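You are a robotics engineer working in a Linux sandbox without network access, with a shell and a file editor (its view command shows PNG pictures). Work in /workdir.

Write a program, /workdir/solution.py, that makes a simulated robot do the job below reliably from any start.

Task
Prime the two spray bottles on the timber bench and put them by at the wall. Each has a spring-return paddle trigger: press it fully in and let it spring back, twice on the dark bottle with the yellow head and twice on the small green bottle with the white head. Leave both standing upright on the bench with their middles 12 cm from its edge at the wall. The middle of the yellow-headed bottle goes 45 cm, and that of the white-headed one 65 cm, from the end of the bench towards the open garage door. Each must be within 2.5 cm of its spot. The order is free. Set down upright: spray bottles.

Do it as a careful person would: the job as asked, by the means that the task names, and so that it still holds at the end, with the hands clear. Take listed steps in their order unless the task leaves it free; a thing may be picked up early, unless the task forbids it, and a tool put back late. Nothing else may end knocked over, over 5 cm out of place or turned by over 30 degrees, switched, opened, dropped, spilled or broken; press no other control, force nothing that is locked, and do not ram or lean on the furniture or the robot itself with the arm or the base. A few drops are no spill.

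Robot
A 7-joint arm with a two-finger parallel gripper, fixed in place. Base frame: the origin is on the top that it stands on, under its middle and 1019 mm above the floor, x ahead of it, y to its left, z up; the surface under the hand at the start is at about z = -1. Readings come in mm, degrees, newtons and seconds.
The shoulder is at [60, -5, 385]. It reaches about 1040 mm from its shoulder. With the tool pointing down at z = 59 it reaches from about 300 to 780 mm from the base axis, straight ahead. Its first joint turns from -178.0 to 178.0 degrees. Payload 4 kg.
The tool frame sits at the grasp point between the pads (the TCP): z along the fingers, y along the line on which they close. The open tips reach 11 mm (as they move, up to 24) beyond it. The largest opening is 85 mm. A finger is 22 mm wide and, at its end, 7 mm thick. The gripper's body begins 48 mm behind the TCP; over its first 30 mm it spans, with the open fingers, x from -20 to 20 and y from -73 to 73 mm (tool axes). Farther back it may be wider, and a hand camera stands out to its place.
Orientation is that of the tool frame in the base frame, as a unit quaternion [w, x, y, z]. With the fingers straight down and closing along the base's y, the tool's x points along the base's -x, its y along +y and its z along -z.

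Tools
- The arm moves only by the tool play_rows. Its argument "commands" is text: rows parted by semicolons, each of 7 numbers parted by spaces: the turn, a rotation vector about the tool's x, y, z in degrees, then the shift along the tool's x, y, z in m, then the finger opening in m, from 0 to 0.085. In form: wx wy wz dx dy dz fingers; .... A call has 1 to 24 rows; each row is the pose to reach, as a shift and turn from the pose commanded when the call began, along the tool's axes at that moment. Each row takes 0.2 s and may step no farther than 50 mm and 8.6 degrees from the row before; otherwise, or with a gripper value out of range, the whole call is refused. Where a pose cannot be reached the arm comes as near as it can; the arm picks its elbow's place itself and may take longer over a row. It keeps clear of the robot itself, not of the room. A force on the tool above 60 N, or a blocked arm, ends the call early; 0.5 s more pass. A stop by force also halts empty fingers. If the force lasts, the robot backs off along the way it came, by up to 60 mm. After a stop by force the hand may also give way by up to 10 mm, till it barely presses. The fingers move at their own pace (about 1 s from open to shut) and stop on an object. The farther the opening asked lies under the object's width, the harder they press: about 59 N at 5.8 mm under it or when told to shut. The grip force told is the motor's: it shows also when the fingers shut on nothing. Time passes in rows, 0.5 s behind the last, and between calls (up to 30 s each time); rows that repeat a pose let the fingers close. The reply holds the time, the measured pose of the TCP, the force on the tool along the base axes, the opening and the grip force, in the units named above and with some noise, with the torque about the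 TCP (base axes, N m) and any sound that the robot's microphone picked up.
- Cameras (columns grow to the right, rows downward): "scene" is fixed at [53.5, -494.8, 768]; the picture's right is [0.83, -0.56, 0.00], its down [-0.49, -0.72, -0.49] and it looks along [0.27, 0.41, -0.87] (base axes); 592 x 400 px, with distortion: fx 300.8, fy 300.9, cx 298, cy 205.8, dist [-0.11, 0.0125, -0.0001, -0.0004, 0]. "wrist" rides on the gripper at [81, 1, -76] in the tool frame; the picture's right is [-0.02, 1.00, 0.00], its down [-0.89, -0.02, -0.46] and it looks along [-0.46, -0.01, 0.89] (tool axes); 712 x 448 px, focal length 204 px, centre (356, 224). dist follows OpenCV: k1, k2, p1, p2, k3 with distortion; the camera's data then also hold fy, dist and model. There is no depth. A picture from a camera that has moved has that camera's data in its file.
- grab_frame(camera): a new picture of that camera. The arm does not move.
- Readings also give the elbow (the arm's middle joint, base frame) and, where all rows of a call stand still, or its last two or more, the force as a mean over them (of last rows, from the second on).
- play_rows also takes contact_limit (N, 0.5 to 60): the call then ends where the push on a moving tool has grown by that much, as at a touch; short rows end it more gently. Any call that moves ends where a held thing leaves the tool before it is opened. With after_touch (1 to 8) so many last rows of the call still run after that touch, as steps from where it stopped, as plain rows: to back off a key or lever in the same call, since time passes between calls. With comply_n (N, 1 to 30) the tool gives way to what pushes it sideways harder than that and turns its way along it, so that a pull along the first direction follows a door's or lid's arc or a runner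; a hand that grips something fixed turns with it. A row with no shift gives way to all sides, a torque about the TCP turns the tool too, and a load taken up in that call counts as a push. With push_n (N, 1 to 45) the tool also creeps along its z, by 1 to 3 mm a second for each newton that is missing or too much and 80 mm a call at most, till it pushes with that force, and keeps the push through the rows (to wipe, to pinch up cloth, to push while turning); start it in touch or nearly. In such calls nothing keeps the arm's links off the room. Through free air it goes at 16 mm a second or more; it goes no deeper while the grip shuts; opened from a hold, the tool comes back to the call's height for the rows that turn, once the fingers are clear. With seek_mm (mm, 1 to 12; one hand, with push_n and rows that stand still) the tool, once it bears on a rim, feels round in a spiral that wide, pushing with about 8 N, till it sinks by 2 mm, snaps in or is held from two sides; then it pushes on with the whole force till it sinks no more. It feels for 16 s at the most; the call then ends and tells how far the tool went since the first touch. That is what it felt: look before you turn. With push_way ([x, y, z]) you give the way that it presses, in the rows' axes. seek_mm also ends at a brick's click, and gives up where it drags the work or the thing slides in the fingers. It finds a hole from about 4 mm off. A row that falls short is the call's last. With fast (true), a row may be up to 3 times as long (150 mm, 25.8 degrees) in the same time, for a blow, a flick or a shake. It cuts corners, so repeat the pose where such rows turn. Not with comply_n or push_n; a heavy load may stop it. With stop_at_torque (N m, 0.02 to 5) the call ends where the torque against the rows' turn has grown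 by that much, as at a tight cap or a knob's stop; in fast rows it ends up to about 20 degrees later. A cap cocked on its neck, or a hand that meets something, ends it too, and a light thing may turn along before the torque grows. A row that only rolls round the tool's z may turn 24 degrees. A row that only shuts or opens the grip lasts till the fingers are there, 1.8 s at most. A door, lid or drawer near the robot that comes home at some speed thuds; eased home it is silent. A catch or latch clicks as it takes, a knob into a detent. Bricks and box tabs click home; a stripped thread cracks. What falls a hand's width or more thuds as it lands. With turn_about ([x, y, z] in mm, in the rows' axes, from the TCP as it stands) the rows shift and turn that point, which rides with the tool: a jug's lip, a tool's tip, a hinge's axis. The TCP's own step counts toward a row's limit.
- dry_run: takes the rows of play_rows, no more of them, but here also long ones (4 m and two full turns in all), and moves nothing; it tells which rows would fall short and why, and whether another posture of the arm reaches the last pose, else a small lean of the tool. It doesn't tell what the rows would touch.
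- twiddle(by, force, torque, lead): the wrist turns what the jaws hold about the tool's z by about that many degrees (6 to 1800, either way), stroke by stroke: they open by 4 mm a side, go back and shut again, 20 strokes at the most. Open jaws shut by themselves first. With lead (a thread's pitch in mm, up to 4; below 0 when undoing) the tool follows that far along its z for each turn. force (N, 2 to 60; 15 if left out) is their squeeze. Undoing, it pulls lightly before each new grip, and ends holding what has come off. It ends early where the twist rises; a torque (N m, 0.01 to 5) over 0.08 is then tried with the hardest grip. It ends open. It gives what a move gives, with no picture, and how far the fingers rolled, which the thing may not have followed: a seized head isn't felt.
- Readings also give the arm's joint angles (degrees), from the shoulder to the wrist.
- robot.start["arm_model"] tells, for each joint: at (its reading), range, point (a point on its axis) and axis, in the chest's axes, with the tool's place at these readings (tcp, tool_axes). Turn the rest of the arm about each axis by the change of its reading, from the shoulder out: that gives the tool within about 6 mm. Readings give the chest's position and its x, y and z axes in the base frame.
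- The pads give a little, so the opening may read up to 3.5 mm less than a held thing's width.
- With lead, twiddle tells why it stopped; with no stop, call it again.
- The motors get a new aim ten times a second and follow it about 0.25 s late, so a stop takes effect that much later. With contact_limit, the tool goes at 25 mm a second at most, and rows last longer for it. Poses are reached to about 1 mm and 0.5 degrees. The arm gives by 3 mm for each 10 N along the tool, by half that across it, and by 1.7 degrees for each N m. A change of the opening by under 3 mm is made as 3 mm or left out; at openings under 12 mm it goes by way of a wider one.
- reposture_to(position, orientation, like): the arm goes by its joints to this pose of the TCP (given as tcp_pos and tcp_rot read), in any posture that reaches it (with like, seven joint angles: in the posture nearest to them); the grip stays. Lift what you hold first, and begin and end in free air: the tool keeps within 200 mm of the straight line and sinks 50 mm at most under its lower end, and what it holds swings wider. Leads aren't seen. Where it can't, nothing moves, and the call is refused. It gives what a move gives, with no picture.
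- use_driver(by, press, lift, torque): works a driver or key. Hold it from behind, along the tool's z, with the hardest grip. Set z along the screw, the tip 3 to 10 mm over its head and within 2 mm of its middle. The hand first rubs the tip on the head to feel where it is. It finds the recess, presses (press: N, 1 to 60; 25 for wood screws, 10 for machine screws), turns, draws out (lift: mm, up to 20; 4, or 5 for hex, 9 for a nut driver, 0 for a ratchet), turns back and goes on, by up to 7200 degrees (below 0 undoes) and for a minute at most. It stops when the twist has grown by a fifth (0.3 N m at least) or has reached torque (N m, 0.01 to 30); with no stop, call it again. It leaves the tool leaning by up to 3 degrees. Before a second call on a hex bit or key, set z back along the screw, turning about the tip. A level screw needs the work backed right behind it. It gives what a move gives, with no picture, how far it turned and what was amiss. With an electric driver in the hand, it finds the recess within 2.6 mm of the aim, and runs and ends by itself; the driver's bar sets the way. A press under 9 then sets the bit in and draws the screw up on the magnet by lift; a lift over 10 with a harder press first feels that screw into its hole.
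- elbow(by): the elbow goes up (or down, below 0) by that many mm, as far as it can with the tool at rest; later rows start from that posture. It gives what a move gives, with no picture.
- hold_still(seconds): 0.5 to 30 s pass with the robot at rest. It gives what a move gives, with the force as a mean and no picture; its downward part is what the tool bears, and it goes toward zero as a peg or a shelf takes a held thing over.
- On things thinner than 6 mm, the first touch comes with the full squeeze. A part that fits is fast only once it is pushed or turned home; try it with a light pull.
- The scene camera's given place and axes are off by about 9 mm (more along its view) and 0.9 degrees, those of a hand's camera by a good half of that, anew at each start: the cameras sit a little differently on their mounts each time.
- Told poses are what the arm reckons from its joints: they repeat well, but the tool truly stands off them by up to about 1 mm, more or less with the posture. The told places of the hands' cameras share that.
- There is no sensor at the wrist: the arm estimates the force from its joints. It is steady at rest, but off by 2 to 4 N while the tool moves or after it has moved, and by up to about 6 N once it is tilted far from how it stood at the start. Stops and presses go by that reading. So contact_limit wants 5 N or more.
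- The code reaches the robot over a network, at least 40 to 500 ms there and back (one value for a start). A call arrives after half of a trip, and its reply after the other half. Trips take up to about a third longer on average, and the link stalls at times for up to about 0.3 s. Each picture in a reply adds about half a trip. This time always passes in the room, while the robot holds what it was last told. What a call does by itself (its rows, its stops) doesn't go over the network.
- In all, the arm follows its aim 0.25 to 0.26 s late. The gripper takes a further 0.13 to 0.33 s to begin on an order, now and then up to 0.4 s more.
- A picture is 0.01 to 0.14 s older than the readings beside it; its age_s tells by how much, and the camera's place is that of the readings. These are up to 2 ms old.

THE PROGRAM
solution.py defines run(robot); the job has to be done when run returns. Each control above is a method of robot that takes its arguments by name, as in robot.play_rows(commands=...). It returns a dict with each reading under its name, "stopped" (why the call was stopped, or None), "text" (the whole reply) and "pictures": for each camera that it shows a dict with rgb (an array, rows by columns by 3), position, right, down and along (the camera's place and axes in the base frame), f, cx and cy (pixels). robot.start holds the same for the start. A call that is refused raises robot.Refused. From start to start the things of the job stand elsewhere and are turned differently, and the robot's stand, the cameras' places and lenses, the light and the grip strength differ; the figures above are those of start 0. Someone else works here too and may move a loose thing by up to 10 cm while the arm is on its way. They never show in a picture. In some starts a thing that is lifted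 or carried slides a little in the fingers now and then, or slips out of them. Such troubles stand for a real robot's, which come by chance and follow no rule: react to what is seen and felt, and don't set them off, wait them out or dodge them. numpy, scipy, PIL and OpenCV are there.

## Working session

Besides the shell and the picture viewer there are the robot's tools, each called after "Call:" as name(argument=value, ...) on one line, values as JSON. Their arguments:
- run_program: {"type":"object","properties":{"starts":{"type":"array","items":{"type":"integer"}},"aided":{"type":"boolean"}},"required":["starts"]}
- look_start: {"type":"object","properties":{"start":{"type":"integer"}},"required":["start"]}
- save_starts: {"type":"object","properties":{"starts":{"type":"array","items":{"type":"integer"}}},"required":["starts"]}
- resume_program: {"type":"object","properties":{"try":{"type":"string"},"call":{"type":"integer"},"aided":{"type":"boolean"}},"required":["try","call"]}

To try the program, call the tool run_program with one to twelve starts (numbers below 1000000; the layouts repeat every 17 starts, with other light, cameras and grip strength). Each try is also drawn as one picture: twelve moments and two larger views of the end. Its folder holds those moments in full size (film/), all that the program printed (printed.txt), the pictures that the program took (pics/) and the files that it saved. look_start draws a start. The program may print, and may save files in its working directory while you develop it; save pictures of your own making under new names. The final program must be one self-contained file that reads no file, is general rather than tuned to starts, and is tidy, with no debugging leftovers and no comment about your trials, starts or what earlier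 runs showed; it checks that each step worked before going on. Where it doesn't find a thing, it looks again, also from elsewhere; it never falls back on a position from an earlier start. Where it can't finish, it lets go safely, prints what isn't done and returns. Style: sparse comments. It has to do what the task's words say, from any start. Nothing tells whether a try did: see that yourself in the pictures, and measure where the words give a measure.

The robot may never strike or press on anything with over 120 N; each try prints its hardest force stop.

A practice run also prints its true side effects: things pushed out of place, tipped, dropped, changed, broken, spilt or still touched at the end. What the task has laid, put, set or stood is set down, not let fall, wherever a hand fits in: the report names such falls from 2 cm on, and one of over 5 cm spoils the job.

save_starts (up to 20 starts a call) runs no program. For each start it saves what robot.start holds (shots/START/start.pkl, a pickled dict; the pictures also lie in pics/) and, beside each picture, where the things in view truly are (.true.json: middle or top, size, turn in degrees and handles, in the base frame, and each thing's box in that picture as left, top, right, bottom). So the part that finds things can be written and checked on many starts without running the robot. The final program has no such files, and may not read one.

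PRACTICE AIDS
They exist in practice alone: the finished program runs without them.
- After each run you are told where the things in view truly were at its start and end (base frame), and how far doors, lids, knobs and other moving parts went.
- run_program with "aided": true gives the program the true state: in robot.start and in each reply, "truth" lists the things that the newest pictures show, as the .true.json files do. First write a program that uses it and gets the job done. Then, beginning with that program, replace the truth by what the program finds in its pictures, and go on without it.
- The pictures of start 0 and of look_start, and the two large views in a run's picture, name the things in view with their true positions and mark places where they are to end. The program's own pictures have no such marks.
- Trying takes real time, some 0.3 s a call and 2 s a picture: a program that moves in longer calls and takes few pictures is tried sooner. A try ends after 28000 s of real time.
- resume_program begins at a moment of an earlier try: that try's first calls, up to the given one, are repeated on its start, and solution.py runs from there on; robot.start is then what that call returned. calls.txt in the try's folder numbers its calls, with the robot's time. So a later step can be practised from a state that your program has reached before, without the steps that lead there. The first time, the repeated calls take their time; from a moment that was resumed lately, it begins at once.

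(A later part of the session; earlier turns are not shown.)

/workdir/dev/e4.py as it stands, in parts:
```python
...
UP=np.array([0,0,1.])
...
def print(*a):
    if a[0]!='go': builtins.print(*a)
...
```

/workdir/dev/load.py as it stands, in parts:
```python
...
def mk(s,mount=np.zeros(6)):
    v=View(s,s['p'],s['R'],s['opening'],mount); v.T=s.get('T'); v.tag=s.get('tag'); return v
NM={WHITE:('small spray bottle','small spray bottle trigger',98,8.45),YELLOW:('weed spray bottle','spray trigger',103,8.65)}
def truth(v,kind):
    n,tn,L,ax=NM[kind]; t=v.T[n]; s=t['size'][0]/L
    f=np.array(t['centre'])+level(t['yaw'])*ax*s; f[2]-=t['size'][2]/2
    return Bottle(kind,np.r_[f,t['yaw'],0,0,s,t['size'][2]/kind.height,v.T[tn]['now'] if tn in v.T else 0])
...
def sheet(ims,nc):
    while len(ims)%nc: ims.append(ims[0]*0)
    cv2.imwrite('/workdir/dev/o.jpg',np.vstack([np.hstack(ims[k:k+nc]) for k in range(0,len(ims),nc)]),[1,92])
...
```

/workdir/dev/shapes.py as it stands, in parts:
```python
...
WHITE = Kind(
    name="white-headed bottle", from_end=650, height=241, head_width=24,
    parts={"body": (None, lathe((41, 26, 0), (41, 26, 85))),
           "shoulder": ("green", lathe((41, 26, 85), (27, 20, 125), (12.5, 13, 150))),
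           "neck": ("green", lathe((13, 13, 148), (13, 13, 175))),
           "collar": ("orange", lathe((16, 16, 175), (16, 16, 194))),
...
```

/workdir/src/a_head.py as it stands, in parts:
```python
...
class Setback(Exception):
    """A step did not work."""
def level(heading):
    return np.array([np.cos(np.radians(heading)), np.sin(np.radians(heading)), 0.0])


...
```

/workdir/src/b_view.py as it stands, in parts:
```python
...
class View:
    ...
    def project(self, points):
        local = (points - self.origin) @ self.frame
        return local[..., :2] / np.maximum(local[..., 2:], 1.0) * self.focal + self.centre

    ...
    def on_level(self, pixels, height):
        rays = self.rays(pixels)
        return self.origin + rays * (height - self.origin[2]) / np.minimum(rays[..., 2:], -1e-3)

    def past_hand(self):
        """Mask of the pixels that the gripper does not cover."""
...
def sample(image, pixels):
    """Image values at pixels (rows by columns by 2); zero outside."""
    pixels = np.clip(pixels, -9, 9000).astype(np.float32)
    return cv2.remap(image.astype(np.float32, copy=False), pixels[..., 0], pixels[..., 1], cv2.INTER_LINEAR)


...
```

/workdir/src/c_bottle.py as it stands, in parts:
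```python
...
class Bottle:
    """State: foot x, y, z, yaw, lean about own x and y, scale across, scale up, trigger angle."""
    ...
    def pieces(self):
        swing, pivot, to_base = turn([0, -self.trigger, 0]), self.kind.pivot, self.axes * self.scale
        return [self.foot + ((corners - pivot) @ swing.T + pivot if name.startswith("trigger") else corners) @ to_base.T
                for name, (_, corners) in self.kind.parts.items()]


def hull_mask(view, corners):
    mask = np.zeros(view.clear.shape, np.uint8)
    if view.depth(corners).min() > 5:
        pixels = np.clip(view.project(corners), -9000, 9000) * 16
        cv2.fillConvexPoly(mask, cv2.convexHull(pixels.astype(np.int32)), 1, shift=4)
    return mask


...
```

View /workdir/dev/o.jpg

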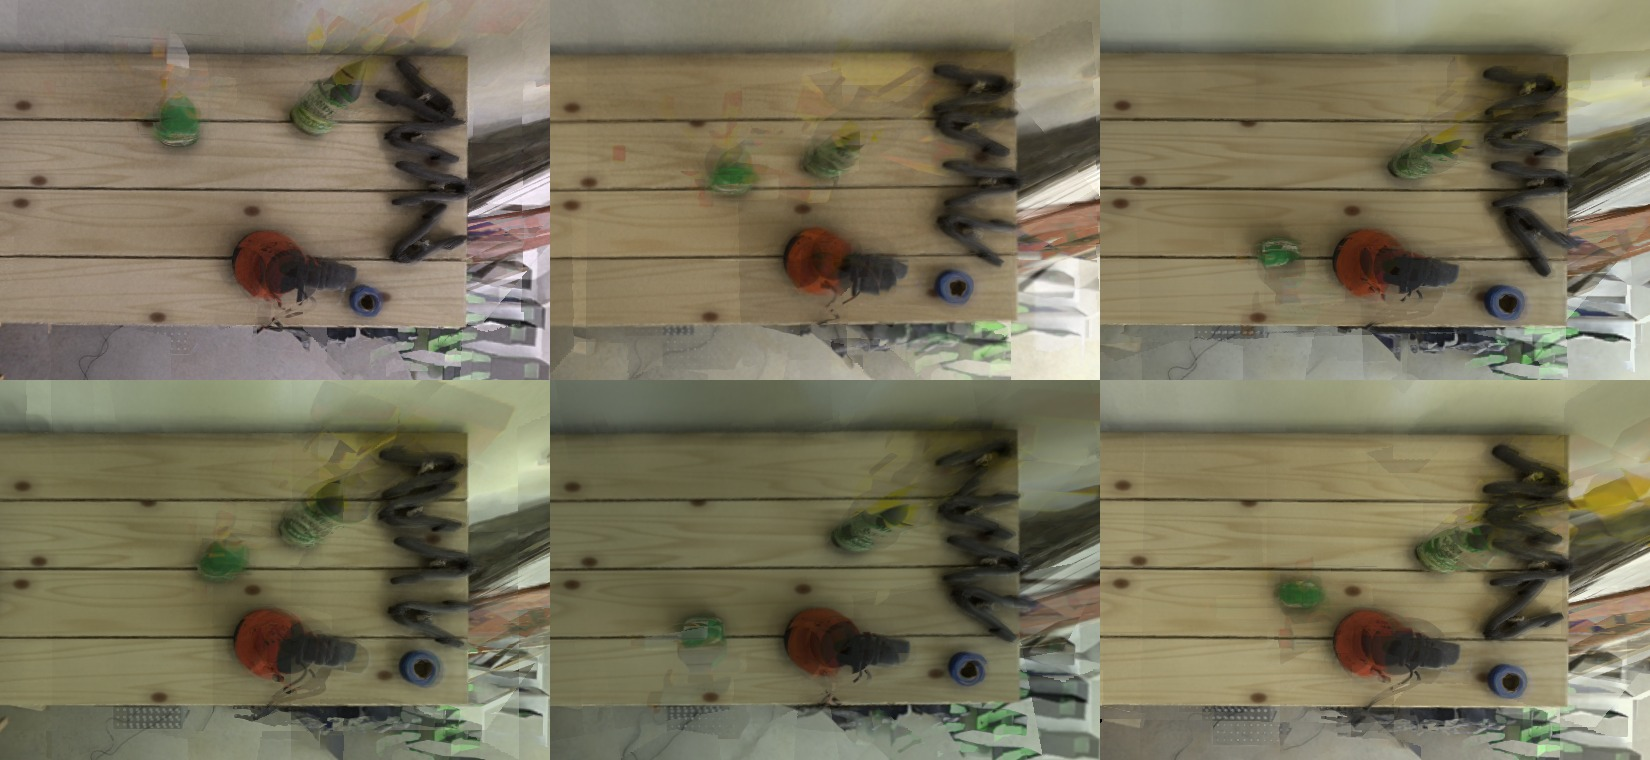

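```bash
cd /workdir; cat > src/d_bench.py <<'E'
# ---------------------------------------------------------------- bench

FROM_WALL = 120
CELL = 5


@dataclass(frozen=True)
class Bench:
    """The top, by its corner at the wall and the door end and the heading of its planks."""
    corner: np.ndarray
    yaw: float

    @property
    def to_wall(self):
        return level(self.yaw + 90)

    def point(self, from_end, from_wall):
        return self.corner - np.multiply.outer(from_end, level(self.yaw)) - np.multiply.outer(from_wall, self.to_wall)

    def from_end(self, points):
        return (self.corner - points) @ level(self.yaw)

    def from_wall(self, points):
        return (self.corner - points) @ self.to_wall

    def spot(self, kind):
        return self.point(kind.from_end, FROM_WALL)

    def grid(self):
        return self.point(*np.meshgrid(np.arange(0, 1000, CELL), np.arange(0, 530, CELL), indexing="ij"))

    def cells(self, points):
        return np.rint(np.stack([self.from_end(points), self.from_wall(points)], -1) / CELL).astype(np.int32)


def log_colours(views, points):
    """Log RGB of a grid of points in each view, masked where the view does not show them."""
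    layers = []
    for view in views:
        pixels = view.project(points)
        hidden = np.repeat(sample(view.clear, pixels)[..., None] < 0.99, 3, -1)
        layers.append(np.ma.array(np.log(sample(view.smooth, pixels) + 8), mask=hidden))
    return np.ma.stack(layers)


def measure_bench(views, height):
    """Heading from the plank joints, wall edge from where the wood's colour ends, door end from its straight edge."""
    def patch(yaw, along, across):
        return along[:, None, None] * level(yaw) + across[:, None] * level(yaw + 90) + UP * height

    def joints(yaw):
        grey = log_colours(views, patch(yaw, np.arange(230, 850, 8), np.arange(-220, 300, 2))).mean(-1)
        dips = (grey[..., :-6] + grey[..., 6:] - 2 * grey[..., 3:-3]).clip(-1, 1)
        return np.sum(dips.mean((0, 1)) ** 2)

    yaw = max(np.arange(-14, 14.1, 1), key=joints)
    yaw = max(yaw + np.arange(-0.75, 0.8, 0.15), key=joints)

    across = np.arange(120, 480, 2)
    colours = log_colours(views, patch(yaw, np.arange(250, 850, 4), across))
    warmth = np.ma.median(np.ma.median(colours[..., 0] - colours[..., 2], 0), 0).filled(0)
    drop = -ndimage.gaussian_filter1d(ndimage.median_filter(warmth, 15), 4, order=1)
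    near = np.argmax(drop[:-25]) + np.arange(-3, 9)
    grey = np.ma.median(np.ma.median(colours.mean(-1), 0), 0).filled(9)
    wall = across[near[np.argmin(grey[near])]]

    along = np.arange(820, 1300, 2)
    colours = log_colours(views, patch(yaw, along, np.arange(wall - 520, wall - 15, 4)))
    step = np.sqrt(((colours[:, 4:] - colours[:, :-4]) ** 2).sum(-1))
    edge = np.ma.median(step, 0).clip(0, 0.5).mean(1).filled(0)
    edge -= ndimage.median_filter(edge, 17)
    if drop[:-25].max() < 0.004 or edge.max() < 0.04:
        raise Setback("the bench's edges were not seen")
    return Bench(level(yaw) * along[2 + np.argmax(edge)] + level(yaw + 90) * wall + UP * height, yaw)


def clutter(bench, sightings):
    """Bench cells taken by other things, from (view, bottles in it) pairs, and the cells that were seen."""
    views, grid = [view for view, _ in sightings], bench.grid()
    covers = [cv2.dilate(sum((hull_mask(view, corners) for bottle in bottles for corners in bottle.pieces()),
                             1 - view.clear), np.ones((7, 7), np.uint8)) for view, bottles in sightings]
    wood = np.ma.median(log_colours(views, grid).reshape(len(views), -1, 3), 1)
    taken, known = np.zeros(grid.shape[:2], bool), np.zeros(grid.shape[:2], bool)
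    for height in (10, 70):
        points = grid + UP * height
        off = (log_colours(views, points) - wood[:, None, None]).filled(0)
        strange = (np.ptp(off, axis=-1) > 0.4) | (off.mean(-1) < -0.65)
        seen = []
        for view, cover in zip(views, covers):
            pixels = view.project(points)
            behind = view.on_level(pixels, bench.corner[2])
            seen.append((sample(cover, pixels) == 0) & (sample(view.clear, pixels) > 0.99)
                        & (abs(bench.from_wall(behind) - 270) < 255) & (bench.from_end(behind) > 0))
        count = np.sum(seen, 0)
        taken |= ndimage.binary_opening((count >= 2) & (np.sum(strange & seen, 0) > 0.7 * count), np.ones((4, 4)))
        known |= count >= 2
    return taken, known


def plan_route(bench, start, goal, hazards):
    """Waypoints for a bottle's foot; a hazard is a mask of cells and the offsets that must miss it."""
    grid = bench.grid()
    room = np.minimum(bench.from_wall(grid) - 65, 520 - bench.from_wall(grid))
    for taken, offsets in hazards:
        shape = np.zeros((61, 61), np.uint8)
        cv2.fillConvexPoly(shape, cv2.convexHull(30 + bench.cells(bench.corner + offsets)[:, ::-1]), 1)
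        blocked = cv2.dilate(taken.astype(np.uint8), shape) > 0
        if blocked.any():
            gap = ndimage.distance_transform_edt(~blocked) - ndimage.distance_transform_edt(blocked)
            room = np.minimum(room, gap * CELL)
    cost = 1 + (np.maximum(30 - room, 0) / 10) ** 3
    index = np.arange(cost.size).reshape(cost.shape)
    links = [(index[1:], index[:-1], 1), (index[:, 1:], index[:, :-1], 1),
             (index[1:, 1:], index[:-1, :-1], 1.414), (index[1:, :-1], index[:-1, 1:], 1.414)]
    a, b = (np.concatenate([link[k].ravel() for link in links]) for k in (0, 1))
    weights = np.concatenate([np.full(link[0].size, link[2]) for link in links]) * (cost.flat[a] + cost.flat[b])

    def node(points):
        return np.ravel_multi_index(tuple(bench.cells(points).T), cost.shape, mode="clip")

    towards = dijkstra(coo_matrix((weights, (a, b)), (cost.size,) * 2), False, node(goal), True)[1]
    nodes = [node(start)]
    while towards[nodes[-1]] >= 0:
        nodes.append(towards[nodes[-1]])
    path = np.vstack([start, grid.reshape(-1, 3)[nodes[1:-1]], goal])
    route, i = [], 0
    while i < len(path) - 1:
        i = next(j for j in range(len(path) - 1, i, -1) if j == i + 1
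                 or room.flat[node(np.linspace(path[i], path[j], 80))].min() >= min(22, room.flat[node(path[i:j + 1])].min() - 2))
        route.append(path[i])
    return route


E
cat > dev/t5.py <<'E'
exec(open('dev/load.py').read())
cal=pickle.load(open('dev/cal.pkl','rb')); ims=[]
for r,(m,z) in cal.items():
    S=pickle.load(open(r+'/shots.pkl','rb')); A=[mk(s,m) for s in S if s['tag']!='scene']; V=A[:8]
    b=V[7].T['timber bench top']; o=np.array(b['top']); t=time.time()
    B=measure_bench(V,z); print(r,round(B.yaw,2),b['yaw'],B.from_end(o).round(1),B.from_wall(o).round(1),round(time.time()-t,1))
    bs=[truth(V[7],k) for k in KINDS]
    tk,kn=clutter(B,[(v,bs) for v in V])
    rt=plan_route(B,bs[0].foot,B.spot(WHITE),[(tk,np.vstack(bs[0].pieces())-bs[0].foot)])
    im=np.exp(np.ma.median(log_colours(V,B.grid()),0).filled(0))[:,:,::-1].copy(); im[tk,0]=255
    cv2.polylines(im,[B.cells(np.array([bs[0].foot]+rt))[:,::-1].copy()],False,(0,255,0)); ims.append(cv2.resize(im.transpose(1,0,2)[:,::-1],None,fx=2,fy=2))
    for k in KINDS:
        ch=NM[k][0][0]; s=''
        for v in A:
            if v.tag in('press'+ch,'open'+ch):
                if v.tag[0]=='p': v.opening=48; v.clear=v.past_hand()
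                T=truth(v,k); g=T.state.copy(); g[8]=k.swing-4 if v.tag[0]=='p' else 3
                f,su=fit([v],Bottle(k,g),[6,4,2,3,2,3,0,0,15],reaches=(8,5,3,2,2)); s+=f' {f.trigger:.1f}/{T.trigger:.0f} s{su[0]:.2f} l{f.lean:.0f}/{v.T[NM[k][0]]["tilt"]}|'
        print(s); s=''
        for v in A:
            if v.tag in('held'+ch,'astride'+ch):
                if v.tag[0]=='h': v.opening=26; v.clear=v.past_hand()
                T=truth(v,k); f,su=fit([v],T,[8,3,8,3,2,8,0,0,0],reaches=(8,5,3,2,2)); s+=f' {(f.head-T.head).round(0)}{f.state[4:6].round(0)} s{su[0]:.2f}|'
        print(s)
sheet(ims,3)
E
python3 dev/t5.py
```

```text
runs/006_start0 0.55 1.0 691.1 276.7 0.8
 0.0/-0 s0.54 l0/0| 20.5/20 s0.60 l1/2| 0.3/-0 s0.55 l1/0| 12.9/20 s0.54 l2/4| -6.8/-0 s0.50 l0/0|
 [-1.  1. -1.][-0. -0.] s0.97| [-2.  0. -3.][-0. -1.] s0.96| [-2. -1. -3.][ 0. -1.] s0.95| [-1. -0. -2.][ 0. -0.] s0.95|
 0.7/-0 s0.95 l1/0| 25.5/24 s0.87 l1/1| 0.6/-0 s0.87 l1/0| 25.1/24 s0.91 l1/0| 0.5/-0 s0.90 l1/0|
 [-0.  0.  2.][ 0. -0.] s0.83| [0. 0. 0.][0. 0.] snan| [0. 0. 0.][0. 0.] snan| [0. 0. 0.][0. 0.] snan|
runs/006_start1 -0.55 -1.0 690.5 275.9 0.8
 0.5/-0 s0.70 l0/0| 19.9/20 s0.57 l1/2| 0.7/-0 s0.68 l0/0| 20.0/20 s0.60 l2/3| 0.4/-0 s0.49 l1/0|
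 [-1. -1. -3.][ 0. -1.] s0.98| [-1. -0. -3.][ 0. -0.] s0.95| [-2. -1. -4.][ 0. -1.] s0.95| [-1. -1. -3.][ 0. -0.] s0.93|
 0.5/-0 s0.96 l0/0| 25.3/24 s0.95 l1/1| 0.4/-0 s0.94 l0/0| 25.4/24 s0.96 l1/1| 0.6/-0 s0.96 l1/0|
 [-1.  0. -1.][-0. -0.] s0.89| [0. 0. 0.][0. 0.] snan| [0. 0. 0.][0. 0.] snan| [0. 0. 0.][0. 0.] snan|
runs/006_start2 0.55 1.0 693.7 276.0 0.8
 0.4/-0 s0.69 l0/0| 18.8/20 s0.67 l2/3| 0.5/-0 s0.70 l0/0| 18.8/20 s0.65 l2/2| 0.5/-0 s0.68 l0/0|
 [-0. -0. -1.][-0.  0.] s0.88| [-1.  0. -3.][-0. -0.] s0.90| [-1.  1. -3.][-0. -0.] s0.86| [-1.  1. -2.][-1.  0.] s0.92|
 0.5/-0 s0.95 l0/0| 25.3/24 s1.00 l3/3| 0.7/-0 s0.94 l1/0| 25.2/24 s0.99 l2/2| 0.7/-0 s0.95 l1/0|
 [ 0. -1.  0.][0. 0.] s0.92| [0. 0. 0.][0. 0.] snan| [0. 0. 0.][0. 0.] snan| [0. 0. 0.][0. 0.] snan|
runs/006_start4 0.0 0.0 696.0 275.0 0.8
 0.2/-0 s0.54 l0/0| 6.4/20 s0.59 l2/2| -4.9/-0 s0.49 l0/0| 12.6/20 s0.50 l1/4| 0.1/-0 s0.54 l0/0|
 [ 0. -0. -1.][0. 0.] s0.89| [-1. -0. -3.][-0. -1.] s0.92| [-1.  0. -4.][-0. -1.] s0.93| [ 0.  1. -3.][-0. -0.] s0.89|
 0.5/-0 s0.92 l1/0| 25.3/24 s0.94 l1/1| 0.6/-0 s0.94 l1/0| 25.3/24 s0.95 l1/1| 0.6/-0 s0.92 l1/0|
 [ 2. -2. -0.][0. 1.] s0.88| [0. 0. 0.][0. 0.] snan| [3. 1. 0.][-0.  0.] s0.25| [ 0. -1. -0.][0. 0.] snan|
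runs/006_start5 -5.55 -6.0 697.4 278.4 0.9
 0.7/-0 s0.55 l0/0| 17.6/20 s0.51 l2/2| 0.6/-0 s0.50 l0/0| 17.9/20 s0.49 l1/1| 0.4/-0 s0.52 l0/0|
 [ 0. -0. -2.][-0.  1.] s0.86| [-0. -0. -3.][-0. -0.] s0.96| [-0.  0. -3.][-0. -1.] s0.98| [ 0.  0. -2.][ 0. -0.] s0.98|
 0.6/-0 s0.91 l1/0| 26.1/24 s0.82 l2/2| 0.5/-0 s0.89 l0/0| 26.3/24 s0.96 l1/1| 0.5/-0 s0.90 l1/0|
 [ 1. -0.  1.][0. 0.] s0.88| [0. 0. 0.][0. 0.] snan| [0. 0. 0.][0. 0.] snan| [0. 0. 0.][0. 0.] snan|
runs/006_start8 -0.45 0.0 695.3 277.7 0.9
 -0.1/-0 s0.65 l0/0| 16.0/20 s0.27 l2/12| -0.8/-0 s0.50 l5/9| 16.0/-0 s0.38 l2/3| 3.0/-0 s0.64 l6/6|
 [ 1. -1. -2.][ 0. -0.] s0.98| [ 1. -0. -2.][-0.  0.] s0.97| [ 1.  1. -2.][-0.  0.] s0.94| [ 1. -0. -2.][-0.  0.] s0.95|
 0.5/-0 s0.93 l1/0| 21.8/24 s0.93 l2/2| 0.3/-0 s0.91 l1/0| 22.1/24 s0.97 l2/2| 0.1/-0 s0.93 l1/0|
 [ 1. -1.  1.][ 0. -0.] s0.81| [ 3. -1. -2.][-0.  1.] s0.40| [ 1. -0.  2.][-0.  0.] s0.35| [1. 1. 2.][-0.  0.] s0.96|[ WARN:0@16.181] global loadsave.cpp:1063 imwrite_ Unsupported depth image for selected encoder is fallbacked to CV_8U.
```

View /workdir/dev/o.jpg

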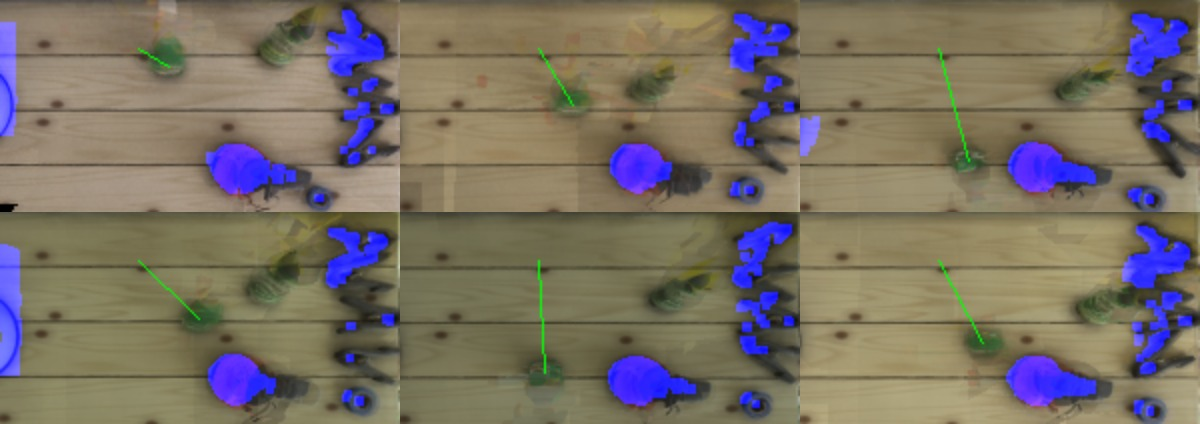

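```bash
cd /workdir && ls . src dev runs && cat src/a_head.py src/b_view.py
```

```text
.:
dev
pics
runs
shots
solution.py
src
start0

dev:
base.py
cal.pkl
e1.py
e2.py
e3.py
e4.py
kin.py
load.py
m_scene0.jpg
m_scene1.jpg
m_wrist0.jpg
m_wrist1.jpg
mont.py
o.jpg
p.sh
rect.py
shapes.py
show.py
t1.py
t2.py
t3.py
t4.py
t5.py

runs:
002_start1
003_start11
004_start7
005_start11
006_start0
006_start1
006_start2
006_start4
006_start5
006_start8
007_start8
008_start8
009_start4
010_start8

src:
a_head.py
b_view.py
c_bottle.py
d_bench.py
"""Stand two spray bottles at the wall of the bench and prime each with two trigger strokes.

Lengths are in mm and angles in degrees, in the base frame unless said otherwise.
"""
import itertools
from dataclasses import dataclass, replace

import cv2
import numpy as np
from scipy import ndimage
from scipy.optimize import least_squares
from scipy.sparse import coo_matrix
from scipy.sparse.csgraph import dijkstra
from scipy.spatial.transform import Rotation

UP = np.array([0.0, 0.0, 1.0])
FLAT = np.array([1.0, 1.0, 0.0])


class Setback(Exception):
    """A step did not work."""


def level(heading):
    return np.array([np.cos(np.radians(heading)), np.sin(np.radians(heading)), 0.0])


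def turn(vector):
    return Rotation.from_rotvec(vector, degrees=True).as_matrix()


def turn_between(a, b):
    return Rotation.from_matrix(a.T @ b).as_rotvec(degrees=True)


def wrap(angle, period=360):
    return (angle + period / 2) % period - period / 2


def aim(heading, pitch, camera_below=False):
    """Tool axes for fingers that point along heading, pitch degrees below the horizontal."""
    p = np.radians(pitch)
    z = level(heading) * np.cos(p) - UP * np.sin(p)
    x = (level(heading) * np.sin(p) + UP * np.cos(p)) * (-1 if camera_below else 1)
    return np.column_stack([x, np.cross(z, x), z])


def finger_reach(opening):
    """How far the fingertips stand beyond the TCP; they swing on links."""
    return np.sqrt(57.15 ** 2 - (opening / 2 - 5.3) ** 2) - 32.4


# ---------------------------------------------------------------- pictures

class View:
    """A picture of the hand camera; mount corrects the camera's told place."""

    def __init__(self, picture, tcp, axes, opening, mount):
        self.picture, self.tcp, self.axes, self.opening = picture, tcp, axes, opening
        self.rgb = np.ascontiguousarray(picture["rgb"], np.uint8)
        self.smooth = cv2.GaussianBlur(self.rgb.astype(np.float32), (0, 0), 0.7)
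        self.focal = np.array([picture["f"], picture.get("fy", picture["f"])])
        self.centre = np.array([picture["cx"], picture["cy"]]) - 0.5
        self.set_mount(mount)
        self.clear = self.past_hand()

    def set_mount(self, mount):
        told = np.column_stack([self.picture[k] for k in ("right", "down", "along")])
        self.origin = self.picture["position"] + told @ mount[:3]
        self.frame = told @ turn(mount[3:])

    def depth(self, points):
        return (points - self.origin) @ self.frame[:, 2]

    def project(self, points):
        local = (points - self.origin) @ self.frame
        return local[..., :2] / np.maximum(local[..., 2:], 1.0) * self.focal + self.centre

    def rays(self, pixels):
        flat = (pixels - self.centre) / self.focal
        rays = np.concatenate([flat, np.ones_like(flat[..., :1])], -1) @ self.frame.T
        return rays / np.linalg.norm(rays, axis=-1, keepdims=True)

    def on_level(self, pixels, height):
        rays = self.rays(pixels)
        return self.origin + rays * (height - self.origin[2]) / np.minimum(rays[..., 2:], -1e-3)

    def past_hand(self):
        """Mask of the pixels that the gripper does not cover."""
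        half, tip = self.opening / 2, finger_reach(self.opening)
        pad = [(12, half - 1, tip + 1), (12, half + 13, tip + 1), (12, half - 1, tip - 38), (12, half + 17, tip - 38)]
        link = [(15, half + 3, tip - 34), (15, half + 34, tip - 42), (21, half + 2, tip - 42),
                (21, 4, -66), (21, 76, -80)]
        palm = [(20, 0, -47), (20, 26, -47), (40, 0, -80), (34, 38, -80)]
        mask = np.ones(self.rgb.shape[:2], np.uint8)
        for part, side in itertools.product((pad, link, palm), (1, -1)):
            corners = np.vstack([np.array(part) * [x, side, 1] for x in (1, -1)])
            pixels = self.project(self.tcp + corners @ self.axes.T)
            cv2.fillConvexPoly(mask, cv2.convexHull(np.clip(pixels, -9000, 9000).astype(np.int32)), 0)
        return cv2.erode(mask, np.ones((7, 7), np.uint8), borderValue=0)


def sample(image, pixels):
    """Image values at pixels (rows by columns by 2); zero outside."""
    pixels = np.clip(pixels, -9, 9000).astype(np.float32)
    return cv2.remap(image.astype(np.float32, copy=False), pixels[..., 0], pixels[..., 1], cv2.INTER_LINEAR)


def closest_approach(a, b, pixels_a, pixels_b):
    """Points where pairs of sight lines meet, and by how many pixels they miss."""
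    u, v, base = a.rays(pixels_a), b.rays(pixels_b), b.origin - a.origin
    normal = np.cross(u, v)
    size = np.linalg.norm(normal, axis=1) + 1e-9
    along_u = np.sum(np.cross(base, v) * normal, 1) / size ** 2
    along_v = np.sum(np.cross(base, u) * normal, 1) / size ** 2
    miss = normal @ base / size / (np.hypot(along_u, along_v) + 1e-6) * a.focal[0]
    return (a.origin + u * along_u[:, None] + b.origin + v * along_v[:, None]) / 2, miss


def calibrate(views):
    """The camera's mount error and the bench height, from features seen in several views."""
    sift = cv2.SIFT_create(2500, contrastThreshold=0.012, enable_precise_upscale=True)
    found = []
    for view in views:
        mask = cv2.erode(view.clear, np.ones((21, 21), np.uint8))
        keys, codes = sift.detectAndCompute(cv2.cvtColor(view.rgb, cv2.COLOR_RGB2GRAY), mask)
        if len(keys) > 1:
            found.append((view, np.array([k.pt for k in keys]), np.sqrt(codes / codes.sum(1, keepdims=True))))
    pairs = []
    for (a, at_a, codes_a), (b, at_b, codes_b) in itertools.combinations(found, 2):
        matches = [m for m, n in cv2.BFMatcher().knnMatch(codes_a, codes_b, k=2) if m.distance < 0.8 * n.distance]
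        pairs.append((a, b, at_a[[m.queryIdx for m in matches]], at_b[[m.trainIdx for m in matches]]))

    def misses(mount, used):
        for view in views:
            view.set_mount(mount)
        return np.concatenate([closest_approach(*pair)[1] for pair in used] + [mount / [8, 8, 8, 1, 1, 1]])

    mount = np.zeros(6)
    for gate in (12, 3, 1.5):
        used = []
        for a, b, at_a, at_b in pairs:
            points, miss = closest_approach(a, b, at_a, at_b)
            good = (abs(miss) < gate) & (a.depth(points) > 130) & (b.depth(points) > 130)
            used.append((a, b, at_a[good], at_b[good]))
        if sum(len(pair[2]) for pair in used) < 60:
            raise Setback("too few features to calibrate the hand camera")
        mount = least_squares(misses, mount, args=(used,), loss="cauchy", f_scale=gate / 4).x
        misses(mount, used)
    for view in views:
        view.clear = view.past_hand()
    points = np.vstack([closest_approach(*pair)[0] for pair in used])
    heights = points[np.all(abs(points - [600, 40, 0]) < [480, 320, 30], axis=1), 2]
    if len(heights) < 10:
        raise Setback("the bench top was not seen")
    return mount, np.median(heights[abs(heights - np.median(heights)) < 6])
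```

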